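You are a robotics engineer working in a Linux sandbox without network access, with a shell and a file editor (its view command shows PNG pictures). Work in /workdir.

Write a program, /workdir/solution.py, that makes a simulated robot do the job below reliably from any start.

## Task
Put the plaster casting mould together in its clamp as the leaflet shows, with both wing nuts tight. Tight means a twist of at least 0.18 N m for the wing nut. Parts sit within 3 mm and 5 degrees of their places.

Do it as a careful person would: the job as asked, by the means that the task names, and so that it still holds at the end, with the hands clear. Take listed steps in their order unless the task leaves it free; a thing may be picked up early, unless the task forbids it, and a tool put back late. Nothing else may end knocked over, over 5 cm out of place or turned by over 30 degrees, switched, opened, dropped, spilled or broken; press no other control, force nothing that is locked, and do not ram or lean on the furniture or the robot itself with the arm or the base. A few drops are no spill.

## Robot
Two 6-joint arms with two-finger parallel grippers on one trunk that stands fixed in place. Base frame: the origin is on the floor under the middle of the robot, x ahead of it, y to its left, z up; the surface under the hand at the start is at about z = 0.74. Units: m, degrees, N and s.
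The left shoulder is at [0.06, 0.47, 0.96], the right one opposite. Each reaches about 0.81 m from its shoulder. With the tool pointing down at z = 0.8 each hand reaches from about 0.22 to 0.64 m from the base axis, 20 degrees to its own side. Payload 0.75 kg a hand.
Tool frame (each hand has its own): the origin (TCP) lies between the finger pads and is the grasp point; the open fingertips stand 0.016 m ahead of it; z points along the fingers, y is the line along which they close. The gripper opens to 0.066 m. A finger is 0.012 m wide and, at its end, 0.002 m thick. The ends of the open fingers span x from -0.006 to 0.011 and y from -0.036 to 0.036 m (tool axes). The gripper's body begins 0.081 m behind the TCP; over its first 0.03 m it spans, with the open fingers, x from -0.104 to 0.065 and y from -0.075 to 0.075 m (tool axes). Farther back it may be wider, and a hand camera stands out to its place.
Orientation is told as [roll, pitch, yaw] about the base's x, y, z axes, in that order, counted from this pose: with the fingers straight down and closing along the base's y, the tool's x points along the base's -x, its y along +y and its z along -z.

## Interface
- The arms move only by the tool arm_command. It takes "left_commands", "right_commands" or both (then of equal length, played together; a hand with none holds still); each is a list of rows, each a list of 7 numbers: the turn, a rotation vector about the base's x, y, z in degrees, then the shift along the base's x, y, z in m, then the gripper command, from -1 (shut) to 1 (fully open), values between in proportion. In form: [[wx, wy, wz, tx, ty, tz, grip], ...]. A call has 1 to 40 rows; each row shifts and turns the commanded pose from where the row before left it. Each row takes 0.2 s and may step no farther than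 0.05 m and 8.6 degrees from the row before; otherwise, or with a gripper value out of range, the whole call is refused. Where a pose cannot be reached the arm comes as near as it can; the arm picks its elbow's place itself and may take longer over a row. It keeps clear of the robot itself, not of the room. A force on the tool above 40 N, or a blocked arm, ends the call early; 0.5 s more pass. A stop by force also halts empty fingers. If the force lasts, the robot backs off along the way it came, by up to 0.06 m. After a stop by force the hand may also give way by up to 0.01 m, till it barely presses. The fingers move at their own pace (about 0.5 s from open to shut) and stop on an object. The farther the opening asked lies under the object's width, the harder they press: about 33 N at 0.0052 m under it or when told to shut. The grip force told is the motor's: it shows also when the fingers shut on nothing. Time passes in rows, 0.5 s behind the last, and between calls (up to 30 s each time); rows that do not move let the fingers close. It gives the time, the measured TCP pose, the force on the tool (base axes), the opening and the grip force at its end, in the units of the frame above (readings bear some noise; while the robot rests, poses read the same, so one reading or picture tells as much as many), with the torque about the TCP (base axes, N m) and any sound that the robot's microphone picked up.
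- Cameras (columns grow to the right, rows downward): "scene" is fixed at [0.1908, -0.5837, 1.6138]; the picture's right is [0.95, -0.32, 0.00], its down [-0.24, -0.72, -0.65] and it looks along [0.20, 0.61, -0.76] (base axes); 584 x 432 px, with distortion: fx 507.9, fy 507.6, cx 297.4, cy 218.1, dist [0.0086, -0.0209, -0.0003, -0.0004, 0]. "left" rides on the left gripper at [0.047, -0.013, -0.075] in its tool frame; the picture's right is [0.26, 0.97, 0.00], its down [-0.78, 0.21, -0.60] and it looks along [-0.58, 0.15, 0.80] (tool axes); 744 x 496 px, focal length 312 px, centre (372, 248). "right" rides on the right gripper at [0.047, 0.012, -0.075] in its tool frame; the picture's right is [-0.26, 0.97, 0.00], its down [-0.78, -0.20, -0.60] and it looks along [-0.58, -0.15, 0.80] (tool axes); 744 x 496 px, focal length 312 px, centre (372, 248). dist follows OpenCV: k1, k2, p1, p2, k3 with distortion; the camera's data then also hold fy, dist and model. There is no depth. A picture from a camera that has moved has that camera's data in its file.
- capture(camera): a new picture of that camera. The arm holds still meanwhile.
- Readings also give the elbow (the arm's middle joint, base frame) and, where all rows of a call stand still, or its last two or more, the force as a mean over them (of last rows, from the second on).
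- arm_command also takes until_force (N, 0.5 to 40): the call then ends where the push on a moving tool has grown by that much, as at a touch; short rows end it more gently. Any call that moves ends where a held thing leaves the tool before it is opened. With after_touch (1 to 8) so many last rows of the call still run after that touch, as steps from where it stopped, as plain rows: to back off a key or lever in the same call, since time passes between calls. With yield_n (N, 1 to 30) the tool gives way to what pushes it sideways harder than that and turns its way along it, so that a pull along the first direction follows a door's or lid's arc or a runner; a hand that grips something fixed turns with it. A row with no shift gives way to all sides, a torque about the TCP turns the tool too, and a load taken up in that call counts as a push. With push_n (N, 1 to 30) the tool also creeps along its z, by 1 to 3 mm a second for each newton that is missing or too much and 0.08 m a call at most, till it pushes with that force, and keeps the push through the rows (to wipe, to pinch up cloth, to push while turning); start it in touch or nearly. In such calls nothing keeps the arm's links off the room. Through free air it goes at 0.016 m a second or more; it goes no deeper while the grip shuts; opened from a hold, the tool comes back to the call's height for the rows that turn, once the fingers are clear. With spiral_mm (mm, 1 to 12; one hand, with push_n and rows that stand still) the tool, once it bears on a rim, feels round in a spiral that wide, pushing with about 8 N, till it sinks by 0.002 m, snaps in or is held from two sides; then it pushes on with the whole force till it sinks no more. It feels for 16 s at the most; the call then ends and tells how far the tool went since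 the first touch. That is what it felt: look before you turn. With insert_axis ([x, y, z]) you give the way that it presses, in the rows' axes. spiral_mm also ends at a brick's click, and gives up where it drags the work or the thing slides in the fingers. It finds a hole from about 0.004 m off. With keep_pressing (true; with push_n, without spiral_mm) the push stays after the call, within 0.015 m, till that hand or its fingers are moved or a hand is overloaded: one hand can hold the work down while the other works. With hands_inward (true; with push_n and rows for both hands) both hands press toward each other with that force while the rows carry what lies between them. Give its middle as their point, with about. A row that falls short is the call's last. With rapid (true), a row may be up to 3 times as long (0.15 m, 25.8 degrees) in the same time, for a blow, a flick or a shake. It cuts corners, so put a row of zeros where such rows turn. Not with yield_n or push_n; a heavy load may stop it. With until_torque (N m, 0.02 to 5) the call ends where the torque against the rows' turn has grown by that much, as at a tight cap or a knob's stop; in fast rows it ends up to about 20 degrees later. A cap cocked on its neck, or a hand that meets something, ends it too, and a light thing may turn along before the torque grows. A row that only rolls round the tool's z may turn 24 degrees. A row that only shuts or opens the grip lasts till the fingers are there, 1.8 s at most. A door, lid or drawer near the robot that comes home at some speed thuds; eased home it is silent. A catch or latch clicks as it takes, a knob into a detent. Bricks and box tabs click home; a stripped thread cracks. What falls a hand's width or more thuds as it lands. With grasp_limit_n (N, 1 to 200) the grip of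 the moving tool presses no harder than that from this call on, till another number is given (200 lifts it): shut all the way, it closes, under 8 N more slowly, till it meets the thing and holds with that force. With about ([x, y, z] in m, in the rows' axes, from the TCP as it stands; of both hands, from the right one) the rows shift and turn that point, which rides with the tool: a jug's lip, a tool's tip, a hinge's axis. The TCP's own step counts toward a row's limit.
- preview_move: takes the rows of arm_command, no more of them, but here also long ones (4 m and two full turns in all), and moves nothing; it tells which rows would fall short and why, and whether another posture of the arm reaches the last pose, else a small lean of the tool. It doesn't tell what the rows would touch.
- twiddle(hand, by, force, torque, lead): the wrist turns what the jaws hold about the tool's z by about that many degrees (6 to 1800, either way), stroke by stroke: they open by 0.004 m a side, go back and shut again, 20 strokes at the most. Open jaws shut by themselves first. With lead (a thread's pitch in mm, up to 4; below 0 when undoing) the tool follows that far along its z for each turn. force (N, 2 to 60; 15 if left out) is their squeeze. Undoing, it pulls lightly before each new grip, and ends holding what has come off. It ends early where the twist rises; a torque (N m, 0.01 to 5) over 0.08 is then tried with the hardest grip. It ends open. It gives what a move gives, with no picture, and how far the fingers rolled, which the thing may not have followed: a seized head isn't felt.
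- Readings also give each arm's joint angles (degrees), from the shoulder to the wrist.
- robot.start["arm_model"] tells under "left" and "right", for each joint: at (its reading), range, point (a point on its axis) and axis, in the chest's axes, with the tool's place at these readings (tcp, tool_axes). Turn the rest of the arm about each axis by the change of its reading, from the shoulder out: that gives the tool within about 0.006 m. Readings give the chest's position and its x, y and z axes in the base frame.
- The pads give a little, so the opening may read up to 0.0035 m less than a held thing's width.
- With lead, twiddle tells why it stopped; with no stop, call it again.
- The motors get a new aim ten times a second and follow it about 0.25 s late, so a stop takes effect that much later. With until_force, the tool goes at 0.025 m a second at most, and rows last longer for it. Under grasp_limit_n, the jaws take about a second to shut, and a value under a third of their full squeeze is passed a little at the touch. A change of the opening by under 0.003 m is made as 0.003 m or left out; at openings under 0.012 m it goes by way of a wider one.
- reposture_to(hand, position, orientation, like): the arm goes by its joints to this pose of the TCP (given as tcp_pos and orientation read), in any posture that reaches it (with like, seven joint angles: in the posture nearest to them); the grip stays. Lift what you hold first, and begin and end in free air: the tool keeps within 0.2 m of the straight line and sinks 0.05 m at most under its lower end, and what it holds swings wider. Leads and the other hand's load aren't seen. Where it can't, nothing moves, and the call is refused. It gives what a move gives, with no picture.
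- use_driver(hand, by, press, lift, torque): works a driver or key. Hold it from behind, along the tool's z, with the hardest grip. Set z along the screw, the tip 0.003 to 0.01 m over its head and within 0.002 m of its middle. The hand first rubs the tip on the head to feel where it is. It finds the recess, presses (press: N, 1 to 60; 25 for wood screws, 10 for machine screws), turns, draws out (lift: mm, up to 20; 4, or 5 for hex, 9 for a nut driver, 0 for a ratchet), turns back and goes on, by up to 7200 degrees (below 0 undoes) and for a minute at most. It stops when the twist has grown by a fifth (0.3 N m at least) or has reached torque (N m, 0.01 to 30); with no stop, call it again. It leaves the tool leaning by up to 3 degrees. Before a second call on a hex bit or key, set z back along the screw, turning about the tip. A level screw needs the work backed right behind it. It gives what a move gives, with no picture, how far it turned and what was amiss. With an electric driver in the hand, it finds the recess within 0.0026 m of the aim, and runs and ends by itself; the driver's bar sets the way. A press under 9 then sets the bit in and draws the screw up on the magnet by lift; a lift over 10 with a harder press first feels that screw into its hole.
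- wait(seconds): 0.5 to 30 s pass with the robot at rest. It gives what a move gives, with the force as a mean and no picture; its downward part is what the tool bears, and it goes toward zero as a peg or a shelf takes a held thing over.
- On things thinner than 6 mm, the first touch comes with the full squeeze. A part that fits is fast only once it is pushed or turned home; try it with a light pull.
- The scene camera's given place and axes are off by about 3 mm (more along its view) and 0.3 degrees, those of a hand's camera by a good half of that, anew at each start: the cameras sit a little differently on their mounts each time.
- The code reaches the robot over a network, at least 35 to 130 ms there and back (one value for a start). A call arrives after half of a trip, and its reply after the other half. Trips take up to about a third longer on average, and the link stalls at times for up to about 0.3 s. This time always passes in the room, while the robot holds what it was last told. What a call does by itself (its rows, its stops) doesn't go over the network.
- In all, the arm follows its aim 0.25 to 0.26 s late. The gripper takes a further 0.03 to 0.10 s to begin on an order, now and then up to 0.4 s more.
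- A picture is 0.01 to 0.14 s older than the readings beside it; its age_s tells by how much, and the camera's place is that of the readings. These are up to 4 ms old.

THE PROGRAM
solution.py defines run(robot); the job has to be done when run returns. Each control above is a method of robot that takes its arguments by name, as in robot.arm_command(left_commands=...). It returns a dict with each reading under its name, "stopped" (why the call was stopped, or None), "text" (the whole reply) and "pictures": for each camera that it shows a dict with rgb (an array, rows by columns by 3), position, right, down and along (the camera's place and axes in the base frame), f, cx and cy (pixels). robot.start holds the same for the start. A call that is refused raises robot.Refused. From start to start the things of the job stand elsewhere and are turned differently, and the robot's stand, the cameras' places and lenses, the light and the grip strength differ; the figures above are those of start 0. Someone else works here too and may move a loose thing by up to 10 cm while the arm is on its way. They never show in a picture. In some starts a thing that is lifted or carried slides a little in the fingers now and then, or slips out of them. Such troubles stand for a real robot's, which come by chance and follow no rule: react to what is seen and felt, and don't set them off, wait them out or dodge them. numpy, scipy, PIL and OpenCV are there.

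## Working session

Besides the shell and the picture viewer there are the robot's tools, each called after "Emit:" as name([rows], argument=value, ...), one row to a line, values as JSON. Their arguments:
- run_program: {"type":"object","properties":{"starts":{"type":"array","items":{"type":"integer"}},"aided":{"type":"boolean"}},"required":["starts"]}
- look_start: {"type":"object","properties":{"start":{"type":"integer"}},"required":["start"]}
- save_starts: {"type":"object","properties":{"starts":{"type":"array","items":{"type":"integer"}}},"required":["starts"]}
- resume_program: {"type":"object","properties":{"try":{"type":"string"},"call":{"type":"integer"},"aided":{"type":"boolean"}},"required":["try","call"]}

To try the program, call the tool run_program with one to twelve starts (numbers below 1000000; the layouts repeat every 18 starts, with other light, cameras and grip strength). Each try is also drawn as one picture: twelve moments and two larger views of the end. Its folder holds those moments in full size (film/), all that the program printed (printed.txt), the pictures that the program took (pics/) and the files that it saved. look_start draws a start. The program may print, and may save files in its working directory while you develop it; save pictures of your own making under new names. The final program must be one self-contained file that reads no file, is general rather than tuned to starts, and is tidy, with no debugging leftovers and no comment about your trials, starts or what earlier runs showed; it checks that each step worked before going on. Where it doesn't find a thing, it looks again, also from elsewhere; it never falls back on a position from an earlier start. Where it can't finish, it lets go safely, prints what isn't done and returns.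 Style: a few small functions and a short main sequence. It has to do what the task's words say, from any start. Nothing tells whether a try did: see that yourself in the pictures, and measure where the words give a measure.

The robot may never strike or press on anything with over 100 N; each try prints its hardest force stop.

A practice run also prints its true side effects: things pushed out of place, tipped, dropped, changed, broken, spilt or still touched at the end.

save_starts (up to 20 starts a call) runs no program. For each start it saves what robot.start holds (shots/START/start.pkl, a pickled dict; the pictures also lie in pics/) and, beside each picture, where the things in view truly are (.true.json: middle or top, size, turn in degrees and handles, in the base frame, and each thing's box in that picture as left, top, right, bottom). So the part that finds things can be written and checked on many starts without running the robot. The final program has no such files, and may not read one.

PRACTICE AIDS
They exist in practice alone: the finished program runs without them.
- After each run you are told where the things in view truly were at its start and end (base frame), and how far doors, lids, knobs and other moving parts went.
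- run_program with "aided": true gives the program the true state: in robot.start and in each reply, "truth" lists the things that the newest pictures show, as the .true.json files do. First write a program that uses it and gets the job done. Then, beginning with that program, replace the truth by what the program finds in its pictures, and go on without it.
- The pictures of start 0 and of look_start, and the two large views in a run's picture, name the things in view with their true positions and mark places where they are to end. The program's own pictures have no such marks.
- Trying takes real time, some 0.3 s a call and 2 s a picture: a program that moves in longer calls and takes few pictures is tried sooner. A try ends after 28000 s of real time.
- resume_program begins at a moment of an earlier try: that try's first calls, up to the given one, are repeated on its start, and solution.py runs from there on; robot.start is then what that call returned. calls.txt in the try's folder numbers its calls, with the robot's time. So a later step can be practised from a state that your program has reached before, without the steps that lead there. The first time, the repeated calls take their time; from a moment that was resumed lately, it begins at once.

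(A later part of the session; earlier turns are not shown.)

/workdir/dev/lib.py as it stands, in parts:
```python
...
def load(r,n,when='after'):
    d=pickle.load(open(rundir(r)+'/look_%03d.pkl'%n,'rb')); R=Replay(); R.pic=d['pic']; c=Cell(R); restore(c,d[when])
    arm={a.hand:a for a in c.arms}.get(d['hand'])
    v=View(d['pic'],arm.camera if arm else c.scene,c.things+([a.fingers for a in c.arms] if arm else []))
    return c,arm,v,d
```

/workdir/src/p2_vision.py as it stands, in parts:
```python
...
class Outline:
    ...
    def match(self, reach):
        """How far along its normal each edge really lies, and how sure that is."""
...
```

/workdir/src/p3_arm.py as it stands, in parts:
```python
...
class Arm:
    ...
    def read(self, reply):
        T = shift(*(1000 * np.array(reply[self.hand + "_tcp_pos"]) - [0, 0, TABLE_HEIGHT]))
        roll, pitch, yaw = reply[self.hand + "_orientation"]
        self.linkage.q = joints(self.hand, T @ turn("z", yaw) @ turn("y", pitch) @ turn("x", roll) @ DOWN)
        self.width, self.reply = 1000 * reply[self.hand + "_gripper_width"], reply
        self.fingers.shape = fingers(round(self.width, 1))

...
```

```bash
cd /workdir/dev; cat > t26.py <<'EOF'
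# vision gap error and stroke estimate error against the truth, per nut
import sys,glob,pickle,re,numpy as np
np.set_printoptions(linewidth=220,precision=2,suppress=True)
for d in sorted(sum((glob.glob('/workdir/runs/%03d_start%s'%(int(a.split('.')[0]),(a.split('.')+['*'])[1])) for a in sys.argv[1:]),[])):
    L=open(d+'/printed.txt').read().split('\n'); tot={}; last={}; on=False; n=None; k=0; E={'l':[],'r':[]}; Y={'l':[],'r':[]}; S={'l':[],'r':[]}; roll=None; ly={}; tilt={}
    for l in L:
        m=re.match(r'\[(\d+) \d+s\] +(.*)',l)
        if not m: continue
        t=m[2]
        if t.startswith('look'): n=int(t.split()[1])
        if t.startswith('SPANNER'):
            on=True; k+=1; side=t.split()[1][0]; tilt[side]=t.split()[6]
        if t.startswith('roll'): roll=float(t.split()[1])
        if on and k<=2 and t.startswith(('SPANNER','REL')):
            tr=[x for x in pickle.load(open(d+'/look_%03d.pkl'%n,'rb'))['truth'] or []]; bar=[x for x in tr if 'bar' in x['name']]; dd={}
            for x in tr:
                if 'nut' in x['name'] and bar:
                    s='l' if x['centre'][1]>bar[0]['centre'][1] else 'r'
                    if s in last: dd[s]=(last[s]-x['yaw']+40)%360-40; tot[s]=tot.get(s,0)+dd[s]
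                    last[s]=x['yaw']
            g=float(t.split('gap')[1].split()[0]); E[side].append(g-(7.5-tot.get(side,0)/288))
            if t.startswith('REL'):
                y=float(t.split('yaw')[1].split()[0]); Y[side].append((y-last[side]+90)%180-90); S[side].append(roll-float(t.split()[2])-dd.get(side,0))
    for s in 'lr':
        if E[s]: print(d[-12:],s,'t'+tilt[s],'gap err',np.array(E[s]),'mean %.2f'%np.mean(E[s]),'| yaw sd %.1f'%np.std(Y[s]),'| stroke err',np.array(S[s]).round().astype(int))
EOF
python t26.py 66 62; python t25.py 66
```

```text
062_start100 l t4 gap err [0.2  0.46 0.56 0.55 0.64 0.8  0.99 1.17 1.27 1.46 1.45 1.49 1.34] mean 0.95 | yaw sd 84.4 | stroke err [ 1 10 12 12 11 11 12 13 10 11 13 13]
062_start100 r t13 gap err [ 0.58  0.25 -0.01 -0.    0.09  0.07  0.05  0.25  0.57  0.81  0.88  0.91  0.61] mean 0.39 | yaw sd 84.4 | stroke err [ 9 16 17 -2 17 14 13 15 14 17 15 12]
062_start101 l t4 gap err [0.52 0.62 0.69 0.75 0.79 0.77 0.83 1.05 1.26 1.25 0.98 0.79] mean 0.86 | yaw sd 69.0 | stroke err [11  7  6  5  5  2  2  4 11 12  2]
062_start101 r t4 gap err [0.21 0.47 0.55 0.47 0.56 0.45 0.42 0.54 0.66 0.69 0.33] mean 0.49 | yaw sd 0.3 | stroke err [ 5  5  5  5  3  7  0  6 -1  5]
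062_start102 l t16 gap err [0.39 0.77 0.78 0.74 0.52 0.7  0.72 0.88 0.96 0.98 0.79 0.55] mean 0.73 | yaw sd 79.7 | stroke err [ 4 12  4 16 -1 12 14  9 11 12 13]
062_start102 r t4 gap err [-0.09  0.24  0.16  0.15  0.09  0.09  0.13  0.27  0.5   0.54  0.51  0.03] mean 0.22 | yaw sd 0.0 | stroke err [14 13 15 13 15 13 14 15 14 12 15]
062_start103 l t4 gap err [0.49 0.58 0.61 0.48 0.43 0.31 0.41 0.56 0.64 0.75 0.72 0.1 ] mean 0.51 | yaw sd 79.7 | stroke err [10 10 13 12 13  9 13 10  8 13 14]
062_start103 r t13 gap err [ 0.11  0.21  0.21  0.11  0.12  0.05 -0.02  0.07  0.15  0.24  0.34  0.34] mean 0.16 | yaw sd 79.7 | stroke err [12  4 14 19 17 10  6 16 17 17 15]
062_start104 l t4 gap err [0.43 0.54 0.64 0.67 0.71 0.75 0.93 1.01 1.14 1.12 1.05 0.99] mean 0.83 | yaw sd 0.0 | stroke err [12 13  9 13 10 12 16 12 14 12 14]
062_start104 r t4 gap err [0.06 0.24 0.23 0.17 0.22 0.33 0.62 0.83 0.94 0.88 0.65 0.43] mean 0.47 | yaw sd 69.0 | stroke err [ 7 13 17 14 12 17 17 17 18 20 17]
062_start105 l t4 gap err [0.5  0.64 0.72 0.83 0.9  0.93 1.08 1.22 1.44 1.47 0.94 0.47] mean 0.93 | yaw sd 51.5 | stroke err [10 15 13  4 14 12 12  9  9  8 13]
062_start105 r t19 gap err [ 0.63  0.76  0.79  0.74  0.63  0.47  0.52  0.27  0.09 -0.09  0.07] mean 0.44 | yaw sd 0.3 | stroke err [ 5  8  5  4 14 12 78 38 83 -4]
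062_start106 l t4 gap err [0.28 0.41 0.66 0.59 0.62 0.74 0.86 1.03 1.14 1.13 0.94 0.3 ] mean 0.72 | yaw sd 69.0 | stroke err [ 7  6 10 10  8  9  8  9  7  9  9]
062_start106 r t4 gap err [0.21 0.62 0.66 0.73 0.7  0.91 1.15 1.28 1.36 1.41 1.36 0.78] mean 0.93 | yaw sd 79.7 | stroke err [-6 15  8 14  7  6  6 10  7  4  5]
062_start107 l t4 gap err [0.56 0.71 0.76 0.72 0.66 0.63 0.72 0.85 1.03 1.04 1.02 1.09] mean 0.81 | yaw sd 86.1 | stroke err [ 9  7 11 13 13 11 10  9 17 10  5]
062_start107 r t16 gap err [0.37 0.54 0.62 0.69 0.76 0.14 0.47 0.68 0.84 1.05 1.15 1.13 1.28 0.48] mean 0.73 | yaw sd 47.7 | stroke err [ 15  14  13  15 146  12  10  13  14  23  12  10  14]
062_start108 l t4 gap err [0.36 0.59 0.76 0.83 0.92 1.   1.18 1.42 1.63 1.58 0.93 0.7 ] mean 0.99 | yaw sd 89.1 | stroke err [ 3  6  8  7  9 10  8 -2 11 10 10]
062_start108 r t4 gap err [0.45 0.65 0.57 0.52 0.57 0.51 0.53 0.66 0.77 0.71 0.06] mean 0.55 | yaw sd 53.6 | stroke err [14 12 19 18 19 15 15 14 14 11]
062_start109 l t13 gap err [0.54 0.47 0.4  0.37 0.36 0.23 0.21 0.31 0.41 0.51 0.35] mean 0.38 | yaw sd 82.0 | stroke err [16 10 16 12 12 12  4 12 14 13]
062_start109 r t28 gap err [ 0.22 -0.1  -0.55 -0.55 -0.3  -0.43 -0.55 -0.44 -0.55 -0.62 -0.64 -0.34 -0.18 -0.25] mean -0.38 | yaw sd 0.4 | stroke err [ 95 190  45  73  83 121   1 107  72  99 111  22 -13]
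066_start110 l t4 gap err [0.53 0.77 0.8  0.81 0.81 0.75 0.77 0.94 1.01 1.19 1.14 0.53] mean 0.84 | yaw sd 69.0 | stroke err [ 9  8 11  6  8 11  9 11 11 10  6]
066_start110 r t4 gap err [ 0.28  0.46  0.39  0.33  0.22  0.13  0.2   0.32  0.33  0.21 -0.3 ] mean 0.23 | yaw sd 0.0 | stroke err [ 8 10  7 14  5 13  3 -3 10 15]
066_start111 l t19 gap err [0.51 0.46 0.58 0.49 0.38 0.31 0.36 0.44 0.58 0.63 0.47 0.19] mean 0.45 | yaw sd 86.0 | stroke err [ 7  6 18 16 18 12 14  4 25 18 11]
066_start111 r t4 gap err [ 0.04  0.36  0.35  0.22 -0.   -0.14 -0.21 -0.04  0.04  0.08 -0.28] mean 0.04 | yaw sd 0.3 | stroke err [ 4 11 12 11 -3  7 13 11 10 12]
066_start112 l t4 gap err [0.46 0.57 0.67 0.61 0.65 0.57 0.62 0.73 0.8  0.84 0.86 0.46] mean 0.65 | yaw sd 0.3 | stroke err [10 15  1 10 10 11 11  9 11 13 12]
066_start112 r t4 gap err [-0.06  0.14  0.3   0.32  0.34  0.35  0.47  0.59  0.71  0.83  0.72  0.39] mean 0.42 | yaw sd 79.7 | stroke err [12  6 11 10  7  8  9 11  5  5  0]
066_start113 l t4 gap err [0.45 0.69 0.72 0.77 0.72 0.82 0.93 0.96 1.11 1.1  1.1  0.75] mean 0.84 | yaw sd 69.0 | stroke err [10  9 -5  9  6  1  8  1 12 10  5]
066_start113 r t4 gap err [0.2  0.78 0.58 0.4  0.22 0.2  0.09 0.14 0.21 0.22 0.2 ] mean 0.29 | yaw sd 0.4 | stroke err [15 11 11 12 11 13 12 12  5 14]
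066_start114 l t4 gap err [0.48 0.72 0.69 0.73 0.68 0.75 0.8  0.97 1.07 1.1  1.13 0.31] mean 0.79 | yaw sd 0.0 | stroke err [  5   8   4   6 -13   7   0   6  14   2   9]
066_start114 r t4 gap err [0.4  0.43 0.58 0.59 0.55 0.56 0.71 0.84 0.92 0.79 0.51] mean 0.63 | yaw sd 0.5 | stroke err [-4  2 10  8  3  9 10  4 -4  2]
066_start116 l t19 gap err [0.61 0.49 0.36 0.36 0.57 0.42 0.57 0.86 1.09 1.2  1.35 1.21 0.41] mean 0.73 | yaw sd 49.5 | stroke err [13 26 18 -4 12  5 10 -2  7  8  9 17]
066_start116 r t4 gap err [0.27 0.41 0.49 0.42 0.35 0.23 0.19 0.33 0.52 0.34 0.03] mean 0.33 | yaw sd 0.5 | stroke err [16 18 12 12 16 19 16 16 16  9]
066_start117 l t13 gap err [0.28 0.55 0.76 0.78 0.85 0.93 1.06 1.15 1.17 1.14 1.25 1.19 1.04] mean 0.93 | yaw sd 0.3 | stroke err [ 5 10  7  9 19 14 13 13 10 11 13  8]
066_start117 r t4 gap err [ 0.28  0.2   0.29  0.15  0.1   0.03 -0.13  0.03  0.17  0.27  0.18] mean 0.14 | yaw sd 0.3 | stroke err [4 8 7 8 5 8 2 1 3 3]
066_start118 l t4 gap err [0.31 0.57 0.56 0.54 0.45 0.53 0.5  0.62 0.86 0.92 0.87 0.2 ] mean 0.58 | yaw sd 89.1 | stroke err [11  8 13 10  3 -3 12  3  8  5  8]
066_start118 r t13 gap err [ 0.16 -0.08 -0.07 -0.06 -0.2  -0.24 -0.19 -0.08  0.11  0.23  0.38  0.13] mean 0.01 | yaw sd 86.1 | stroke err [20 15 11 16 41 17  3 13 11  7 15]
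066_start119 l t4 gap err [0.23 0.47 0.55 0.49 0.44 0.35 0.31 0.4  0.52 0.67 0.6  0.21] mean 0.44 | yaw sd 79.7 | stroke err [ 9  7  9 11  4 10  7 10  6  9 11]
066_start119 r t4 gap err [ 0.35  0.61  0.42  0.3   0.23  0.17  0.26  0.36  0.46  0.52 -0.14] mean 0.32 | yaw sd 0.4 | stroke err [ 7  2  7 -1  9  8  1  7  4 10]
066_start120 l t16 gap err [0.64 0.63 0.57 0.59 0.6  0.72 0.73 0.76 0.85 0.83 1.06 1.19] mean 0.76 | yaw sd 79.7 | stroke err [12 31 13 48 -1 15 16 14 12 12  4]
066_start120 r t4 gap err [0.16 0.5  0.64 0.66 0.85 0.75 0.78 0.76 0.92 1.02 0.72 0.03] mean 0.65 | yaw sd 0.0 | stroke err [13 13 15 14 15 16 16  5 10 16  5]
066_start121 l t4 gap err [0.52 0.54 0.53 0.48 0.43 0.4  0.41 0.55 0.74 0.79 0.75 0.29] mean 0.54 | yaw sd 0.3 | stroke err [12 13 11 13 11 10  9 14 14 11 14]
066_start121 r t10 gap err [ 0.02  0.17  0.12  0.02 -0.1  -0.16 -0.18 -0.06  0.19  0.35  0.33  0.19] mean 0.07 | yaw sd 69.0 | stroke err [10  3 17 19 17 16  7 15 18 15 17]
066_start110 | R 2041+1940=3981(0.14) 2041+2123=4164(0.14) 2041+2236=4277(0.36) | L 2083+2235=4318(0.21) 2161+2235=4396(0.50) | R 2161+2244=4405(0.72) | L 2199+2244=4443(0.76) | R 2199+2244=4443(0.56) | L 2213+2244=4457(0.65) 

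066_start111 | R 1852+1954=3806(0.15) 1852+2142=3994(0.19) 1852+2313=4165(0.31) | L 1946+2314=4260(0.18) 2042+2314=4356(0.36) 2104+2312=4416(0.60) | R 2104+2319=4423(0.22) | L 2157+2313=4470(0.27) 2159+2313=4472(0.44) 2159+2311=4470(0.74P) | R 2159+2310=4469(0.93) | L 2160+2309=4469(0.64P) 

066_start112 | R 1963+1962=3925(0.11) 1963+2177=4140(0.14) 1944+2337=4281(0.32) | L | L | R | R 1952+2339=4291(0.38) | L 1976+2337=4313(0.24) 2137+2331=4468(0.51) | R 2135+2331=4466(0.32) 2132+2332=4464(0.55) | L 2156+2329=4485(0.26) 2155+2329=4484(0.21) 2153+2328=4481(0.29) 2152+2328=4480(0.29) 2151+2327=4478(0.38) 2159+2327=4486(0.51) | R 2154+2389=4543(0.48) 2151+2390=4541(0.45P) | L 2158+2388=4546(0.45) 2157+2388=4545(0.27) 2156+2387=4543(0.29) 2158+2386=4544(0.38) 2157+2385=4542(0.30) 2157+2384=4541(0.34) 2159+2383=4542(0.50P) | R 2156+2389=4545(1.06) 

066_start113 | R 2011+2022=4033(0.14) 2011+2067=4078(0.17) 2011+2201=4212(0.19) 2011+2231=4242(0.41) | L 2047+2231=4278(0.14) 2180+2231=4411(0.42) 2181+2231=4412(0.60) | R 2180+2297=4477(0.93) | L 2183+2296=4479(1.09P) | R 2182+2304=4486(1.00) 

066_start114 | R 1990+2023=4013(0.15) 1990+2213=4203(0.18) 1984+2345=4329(0.31) | L 2025+2341=4366(0.19) 2048+2340=4388(0.66) | R 2044+2384=4428(0.46P) | L 2145+2377=4522(1.12) | R 2144+2379=4523(0.40) 2141+2384=4525(0.39P) | L 2142+2382=4524(1.02) 

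066_start116 | R 2057+1997=4054(0.18) 2057+2061=4118(0.17) 2057+2194=4251(0.23) 2057+2225=4282(0.24) 2050+2286=4336(0.44) | L 2168+2280=4448(0.63) | R 2168+2289=4457(0.23) | L 2185+2288=4473(0.58) | R 2184+2294=4478(1.45) | L 2229+2294=4523(0.61) | R 2229+2298=4527(0.49) 2228+2309=4537(0.18) 2227+2326=4553(0.83) | L 2229+2326=4555(0.92) | R 2227+2341=4568(0.84) 

066_start117 | R 2063+2004=4067(0.17) 2063+2183=4246(0.16) 2063+2235=4298(0.20) 2062+2321=4383(0.34) | L 2105+2313=4418(0.18) 2118+2311=4429(0.50) | R 2118+2332=4450(1.22) | L 2140+2330=4470(0.20) 2190+2326=4516(0.59) | R 2190+2326=4516(0.32) 2189+2356=4545(0.47) 2188+2354=4542(0.47) 2188+2355=4543(0.44) 2186+2355=4541(0.36) 2186+2353=4539(0.61P) | L 2191+2346=4537(1.20P) | R 2190+2349=4539(0.40) 2188+2352=4540(0.51P) 

066_start118 | R 1971+1890=3861(0.34) | L 2190+1890=4080(0.17) 2362+1889=4251(0.32) 2416+1888=4304(1.19) | R 2416+1891=4307(0.31P) | L 2417+1891=4308(0.56P) 

066_start119 | R 1891+1899=3790(0.19) 1891+2009=3900(0.15) 1891+2188=4079(0.23) 1892+2287=4179(0.32) | L 1992+2287=4279(0.17) 2077+2287=4364(0.38) 2160+2285=4445(0.59P) | R 2159+2380=4539(0.47P) | L 2159+2374=4533(0.24) | R 2159+2396=4555(0.36) 2159+2399=4558(0.51) | L 2160+2393=4553(0.38P) | R 2160+2405=4565(0.53) 

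066_start120 | R 2028+2080=4108(0.25) 2029+2259=4288(0.20) 2029+2302=4331(0.28) 2030+2322=4352(0.27) 2030+2340=4370(0.35) | L 2074+2338=4412(0.23) 2171+2333=4504(0.37) 2184+2332=4516(1.13) | R 2182+2374=4556(0.87) | L 2182+2374=4556(0.39P) | R 2179+2374=4553(0.81) 

066_start121 | R 1929+1932=3861(0.17) 1929+2101=4030(0.22) 1929+2161=4090(0.23) 1929+2252=4181(0.31) | L 2001+2252=4253(0.43) 2128+2251=4379(0.33) 2172+2251=4423(0.48) 2172+2251=4423(0.36) 2172+2251=4423(0.39) 2172+2250=4422(0.41) 2172+2250=4422(0.27) 2172+2250=4422(0.61) | R 2170+2260=4430(0.51) | L 2171+2260=4431(0.42) 2172+2260=4432(0.44) 2172+2260=4432(0.42) 2172+2259=4431(0.40) 2172+2259=4431(0.40) 2172+2259=4431(0.41) 2172+2259=4431(0.41) 2172+2259=4431(0.41) 2172+2259=4431(0.38) 2172+2258=4430(0.35) 2172+2258=4430(0.48) 2172+2258=4430(0.46) 2171+2258=4429(0.61) 
```

```bash
cd /workdir/dev; grep -n "MARK down" ../runs/066_start118/printed.txt; awk '/MARK down/{c++} c>=2' ../runs/066_start118/printed.txt | cut -c1-200 | head -90; cat show.py
```

```text
391:[550 1048s] MARK down
438:[635 1184s] MARK down
[635 1184s] MARK down
[637 1194s] look 184 left le86 co100 ba80 nu86 jump [ 0.4 -0.2 -0.3 -0.1  0.1  0.1] 0.7s
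[637 1194s] SPANNER right wing nut left tilt 13 gap 1.41
[642 1201s]   settle 4 calls miss [0.9 0.1 2.4] max 1.2 q [ 47.  54.  35.  -1.  79. 156.]
[645 1205s] roll -128 T 0.16 w 21.5 lag [-0.4  0.7 -2.6 -0.2  1.9 -0.6]
[646 1205s] roll -118 T 0.15 w 21.7 lag [-0.4  0.6 -2.4 -0.1  1.5 -0.5]
[647 1206s] roll -108 T 0.17 w 22.0 lag [-0.4  0.6 -2.2 -0.3  1.1 -0.5]
[648 1207s] roll -98 T 0.20 w 22.0 lag [-0.5  0.7 -2.4 -0.4  1.4 -0.3]
[649 1208s] roll -88 T 0.13 w 22.0 lag [-0.7  0.7 -2.5 -0.4  1.3 -0.1]
[650 1209s] roll -78 T 0.15 w 22.5 lag [-0.7  0.6 -2.3 -0.4  1.  -0.1]
[651 1210s] roll -68 T 0.20 w 23.0 lag [-0.7  0.6 -2.2 -0.7  0.7 -0.4]
[652 1211s] roll -58 T 0.27 w 23.8 lag [-0.8  0.6 -2.1 -0.8  0.3 -0. ]
[653 1212s] roll -48 T 0.23 w 23.5 lag [-0.9  0.6 -1.9 -0.7 -0.3 -0.3]
[654 1213s] roll -38 T 0.34 w 23.8 lag [-0.9  0.6 -2.1 -0.9 -0.5 -0.5]
[656 1214s] look 185 left cl54 le86 co67 ba56 nu81 jump [ 0.6 -0.2  0.7  0.1 -0.1  0. ] 0.9s
[656 1214s] REL met -123 gap 1.15 yaw 133 [(124, 90.0, 0), (141, 44.0, 0), (141, -110.0, 0)]
[659 1221s] look 186 left cl90 le86 fo53 co87 ba79 nu91 jump [-0.4  0.6  0.3  0.2  0.  -0.1] 0.9s
[659 1221s] SPANNER left wing nut left tilt 4 gap 1.31
[663 1226s]   settle 3 calls miss [-0.6 -0.2  0.8] max 0.7 q [ 34.  33.  73.  -1.  71. 103.]
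[666 1230s] roll -74 T 0.11 w 22.2 lag [-0.1  0.2 -1.3 -0.3  0.1 -0.1]
[667 1230s] roll -64 T 0.13 w 22.0 lag [-0.1  0.2 -1.3 -0.3  0.  -0.2]
[668 1231s] roll -53 T 0.11 w 22.0 lag [-0.1  0.1 -1.3 -0.3 -0.1  0.3]
[669 1232s] roll -44 T 0.11 w 22.0 lag [-0.1  0.2 -1.4 -0.3 -0.1 -0.3]
[670 1233s] roll -33 T 0.13 w 22.2 lag [-0.1  0.1 -1.4 -0.3 -0.   0.2]
[671 1234s] roll -24 T 0.10 w 22.0 lag [-0.   0.  -1.1 -0.3 -0.4  0.1]
[672 1235s] roll -14 T 0.11 w 22.5 lag [-0.   0.1 -1.2 -0.3 -0.1  0.1]
[673 1236s] roll -4 T 0.07 w 22.2 lag [-0.   0.  -1.1 -0.3 -0.2  0.1]
[674 1236s] roll 6 T 0.09 w 22.5 lag [-0.  -0.1 -0.9 -0.3 -0.4 -0.2]
[675 1237s] roll 16 T 0.14 w 22.2 lag [-0.  -0.1 -1.  -0.3 -0.3 -0.1]
[676 1238s] roll 26 T 0.11 w 22.0 lag [-0.  -0.1 -0.9 -0.3 -0.4 -0.2]
[677 1239s] roll 36 T 0.16 w 22.0 lag [-0.  -0.1 -1.  -0.2 -0.1 -0.2]
[678 1240s] roll 46 T 0.17 w 22.0 lag [-0.1 -0.1 -1.  -0.1 -0.  -0.4]
[679 1241s] roll 56 T 0.11 w 22.0 lag [-0.1 -0.1 -0.9 -0.  -0.3 -0.3]
[680 1242s] roll 66 T 0.08 w 22.0 lag [-0.1 -0.1 -0.9  0.  -0.3 -0.3]
[681 1242s] roll 76 T 0.10 w 22.0 lag [-0.2 -0.2 -0.8  0.1 -0.4 -0.5]
[682 1243s] roll 86 T 0.13 w 22.0 lag [-0.1 -0.1 -0.9  0.  -0.3 -0.6]
[683 1244s] roll 96 T 0.13 w 22.0 lag [-0.3 -0.2 -0.9  0.2 -0.3 -0.4]
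[684 1245s] roll 106 T 0.12 w 22.2 lag [-0.3 -0.1 -0.9  0.1 -0.3 -0.2]
[685 1246s] roll 116 T 0.12 w 22.2 lag [-0.3 -0.2 -0.9  0.1 -0.4 -0.2]
[686 1247s] roll 126 T 0.14 w 22.5 lag [-0.3 -0.1 -1.   0.1 -0.4 -0.3]
[687 1248s] roll 136 T 0.17 w 22.5 lag [-0.3 -0.  -1.1  0.2 -0.4 -0.6]
[688 1249s] roll 146 T 0.15 w 22.2 lag [-0.3 -0.1 -1.1  0.2 -0.5 -0.5]
[689 1250s] roll 156 T 0.15 w 22.2 lag [-0.2  0.  -1.3  0.2 -0.2 -0.3]
[691 1251s] look 187 left cl81 le86 fo34 co93 ba38 nu80 nu74 jump [-0.8 -0.5 -1.2 -0.1  0.4  0.3] 0.9s
[691 1251s] REL met -69 gap -0.06 yaw 121 [(124, 89.0, 0), (141, 44.0, 0), (140, 31.0, 0)]
[695 1258s]   settle 3 calls miss [0.3 0.4 1.9] max 0.8 q [34. 33. 74. -1. 71. 64.]
[698 1261s] roll -35 T 0.10 w 22.7 lag [ 0.2  0.4 -1.  -0.3 -0.5 -0.2]
[699 1262s] roll -25 T 0.08 w 22.5 lag [ 0.1  0.5 -1.  -0.1 -0.2 -0.2]
[700 1263s] roll -14 T 0.14 w 22.2 lag [ 0.1  0.4 -0.9 -0.2 -0.3  0.3]
[701 1264s] roll -4 T 0.10 w 22.5 lag [ 0.1  0.3 -0.9 -0.1 -0.4  0.2]
[702 1265s] roll 5 T 0.16 w 23.0 lag [ 0.1  0.4 -0.9 -0.2  0.  -0.3]
[703 1266s] roll 15 T 0.16 w 23.0 lag [ 0.1  0.4 -0.9 -0.2  0.  -0.4]
[704 1267s] roll 25 T 0.21 w 22.7 lag [ 0.1  0.4 -0.9 -0.3 -0.  -0.5]
[705 1268s] roll 35 T 0.17 w 22.5 lag [ 0.   0.4 -0.9 -0.1 -0.  -0.4]
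[706 1269s] roll 45 T 0.18 w 22.5 lag [ 0.1  0.4 -0.9 -0.  -0.2 -0.5]
[707 1270s] roll 56 T 0.12 w 22.2 lag [-0.   0.3 -0.7 -0.  -0.4 -0. ]
[708 1271s] roll 65 T 0.15 w 22.5 lag [-0.1  0.3 -0.7  0.1 -0.3 -0.4]
[709 1272s] roll 76 T 0.17 w 23.0 lag [-0.1  0.3 -0.7 -0.  -0.4 -0. ]
[710 1273s] roll 85 T 0.20 w 23.2 lag [-0.1  0.2 -0.7 -0.  -0.5 -0.8]
[711 1274s] roll 95 T 0.22 w 23.5 lag [-0.2  0.3 -0.7  0.  -0.5 -0.7]
[712 1275s] roll 105 T 0.20 w 23.5 lag [-0.2  0.3 -0.9 -0.  -0.5 -0.1]
[713 1276s] roll 115 T 0.30 w 23.2 lag [-0.2  0.3 -0.9 -0.  -0.7 -0.6]
[714 1277s] roll 125 T 0.25 w 23.2 lag [-0.2  0.3 -0.8 -0.  -0.8 -0.7]
[715 1278s] roll 135 T 0.29 w 23.0 lag [-0.2  0.5 -1.2 -0.  -0.6 -0.8]
[716 1278s] roll 145 T 0.32 w 23.0 lag [-0.2  0.5 -1.3  0.  -0.6 -0.8]
[717 1280s] roll 155 T 0.26 w 22.7 lag [-0.2  0.5 -1.3  0.1 -0.8 -0.3]
[719 1281s] look 188 left cl95 le86 fo25 co86 ba33 nu79 nu79 jump [-1.  -1.  -1.3  0.2  0.1 -0. ] 1.0s
[719 1281s] REL met -29 gap -0.80 yaw 129 [(124, 90.0, 1), (141, 45.0, 0), (140, -141.0, 0)]
[722 1287s]   settle 2 calls miss [-0.8 -0.2  1.3] max 1.0 q [34. 33. 75. -1. 69. 72.]
[725 1291s] roll -42 T 0.09 w 22.2 lag [-0.1  0.7 -0.9 -0.5 -0.5 -0.1]
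[726 1292s] roll -32 T 0.18 w 22.5 lag [-0.1  0.7 -0.9 -0.4 -0.7 -0.1]
[727 1292s] roll -23 T 0.15 w 24.0 lag [-0.1  0.7 -0.9 -0.4 -0.2 -0.3]
[728 1293s] roll -13 T 0.32 w 23.2 lag [-0.1  0.7 -0.9 -0.4 -0.1 -0.4]
[729 1294s] roll -3 T 0.26 w 23.2 lag [-0.1  0.8 -1.  -0.4 -0.1 -0.3]
[730 1295s] roll 7 T 0.20 w 22.7 lag [-0.1  0.7 -0.9 -0.4 -0.3 -0.4]
[731 1296s] roll 17 T 0.33 w 23.0 lag [-0.1  0.7 -0.9 -0.4 -0.3 -0.6]
[732 1297s] roll 27 T 0.40 w 23.0 lag [-0.1  0.7 -0.9 -0.3 -0.3 -0.9]
[733 1298s] roll 35 T 1.19 w 26.0 lag [ 0.1  0.6 -0.7 -0.9 -0.8 -2.4]
[735 1299s] look 189 left cl98 le86 fo93 co100 ba75 nu93 nu76 jump [ 1.2 -0.3  0.1  0.2  0.1 -0.2] 0.9s
[735 1299s] REL met -37 gap -0.57 yaw 74 [(124, 90.0, 1), (141, 46.0, 0), (139, 165.0, 1)]
[738 1305s] look 190 left le86 co100 ba77 nu86 jump [-0.8 -1.5  0.2  0.2  0.3  0.3] 0.6s
[738 1305s] SPANNER right wing nut left tilt 13 gap 0.79
[741 1309s]   settle 2 calls miss [-0.  -0.1  1.6] max 0.6 q [47. 53. 37. -1. 77. 92.]
[744 1313s] roll -63 T 0.13 w 22.5 lag [-0.4  0.  -2.3 -0.3  0.8 -0.1]
[745 1314s] roll -53 T 0.25 w 24.0 lag [-0.3 -0.1 -2.  -0.2  0.9 -0.2]
[746 1315s] roll -43 T 0.23 w 25.5 lag [-0.3 -0.  -2.1 -0.2  1.  -0.2]
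[747 1316s] roll -33 T 0.31 w 26.5 lag [-0.4  0.  -2.1 -0.3  0.6 -0.6]
[749 1318s] look 191 left cl51 le86 co82 ba64 nu51 jump [ 0.4  0.1 -0.4 -0.1 -0.1 -0. ] 0.7s
[749 1318s] REL met -58 gap 1.00 yaw 133 [(124, 90.0, 1), (141, 43.0, 0), (139, 165.0, 0)]
[752 1324s] look 192 left cl93 le86 fo49 co100 ba74 nu90 jump [-0.3  0.8 -0.3 -0.1  0.1 -0. ] 0.8s
from lib import *
# show.py run n,n,n [cols] [zoom x0 y0 x1 y1] [raw]
a=sys.argv[1:]; raw='raw' in a; a=[x for x in a if x!='raw']; ims=[]
for n in a[1].split(','):
    r,n=n.split(':') if ':' in n else (a[0],n)
    c,arm,v,d=load(r,int(n)); z=int(a[3]) if len(a)>3 else 1
    im=cv2.resize(np.ascontiguousarray(v.rgb[:,:,::-1]).astype(np.uint8),None,fx=z,fy=z,interpolation=cv2.INTER_CUBIC) if raw else draw(v,z)
    im=cv2.copyMakeBorder(im,0,496*z-im.shape[0],0,744*z-im.shape[1],0)
    if len(a)>4: x0,y0,x1,y1=[int(k)*z for k in a[4:8]]; im=im[y0:y1,x0:x1].copy()
    cv2.putText(im,'%s:%s'%(r,n),(5,im.shape[0]-8),0,0.7,(255,0,255),2); ims.append(im)
mont(ims,int(a[2]) if len(a)>2 else 2)
```

```bash
cd /workdir/dev; python show.py 66.118 184,185,190,191 2 2 200 100 600 420; sed -n 425,438p ../runs/066_start118/printed.txt | cut -c1-180; grep -n "^64[0-9]\|^65[0-6]" ../runs/066_start118/calls.txt | cut -c1-260
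```

```text
[611 1149s] REL met -18 gap 2.83 yaw 106 [(124, 90.0, 0), (143, -164.0, 0), (141, -110.0, 0)]
[616 1157s]   settle 4 calls miss [-0.2  0.4  0.5] max 0.4 q [47. 54. 36. -0. 79. 62.]
[618 1161s] roll 165 T 0.09 w 22.0 lag [-0.1 -0.1 -2.   0.2  0.7 -0.5]
[620 1162s] look 181 left cl72 le86 co100 ba66 nu75 jump [-1.7 -0.6 -0.5  0.  -0.  -0. ] 0.8s
[620 1162s] REL met -28 gap 2.31 yaw 104 [(124, 90.0, 0), (142, 14.0, 0), (141, -110.0, 0)]
[624 1169s]   settle 3 calls miss [ 0.2 -0.3 -2.6] max 1.0 q [47. 53. 37. -0. 78. 60.]
[626 1173s] roll 165 T 0.12 w 22.2 lag [-0.2 -0.2 -2.3  0.3  0.7 -0.5]
[628 1174s] look 182 left cl78 le86 co100 ba74 nu76 jump [-1.3 -0.6 -1.   0.1 -0.  -0. ] 0.9s
[628 1174s] REL met -26 gap 1.82 yaw 100 [(124, 90.0, 0), (142, -170.0, 0), (141, -110.0, 0)]
[631 1180s]   settle 2 calls miss [ 0.3 -0.7 -1.8] max 0.9 q [47. 53. 36. -0. 78. 56.]
[633 1183s] roll 71 T 0.09 w 22.7 lag [-0.3 -0.2 -1.6 -0.3 -0.2 -0.1]
[635 1184s] look 183 left le86 co100 ba98 nu79 jump [ 1.1 -1.8 -0.9 -0.   0.2 -0. ] 0.6s
[635 1184s] REL met -22 gap 1.30 yaw 22 [(124, 90.0, 0), (141, 112.0, 0), (141, -110.0, 0)]
[635 1184s] MARK down
640:640 1199.3 s arm_command
641:641 1200.3 s arm_command
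642:642 1201.2 s arm_command
643:643 1202.5 s arm_command
644:644 1203.5 s arm_command
645:645 1204.6 s arm_command
646:646 1205.4 s arm_command
647:647 1206.2 s arm_command
648:648 1207.1 s arm_command
649:649 1208.0 s arm_command
650:650 1209.0 s arm_command
651:651 1209.8 s arm_command
652:652 1211.2 s arm_command
653:653 1212.0 s arm_command
654:654 1212.9 s arm_command
655:655 1214.5 s arm_command
656:656 1214.7 s capture
```

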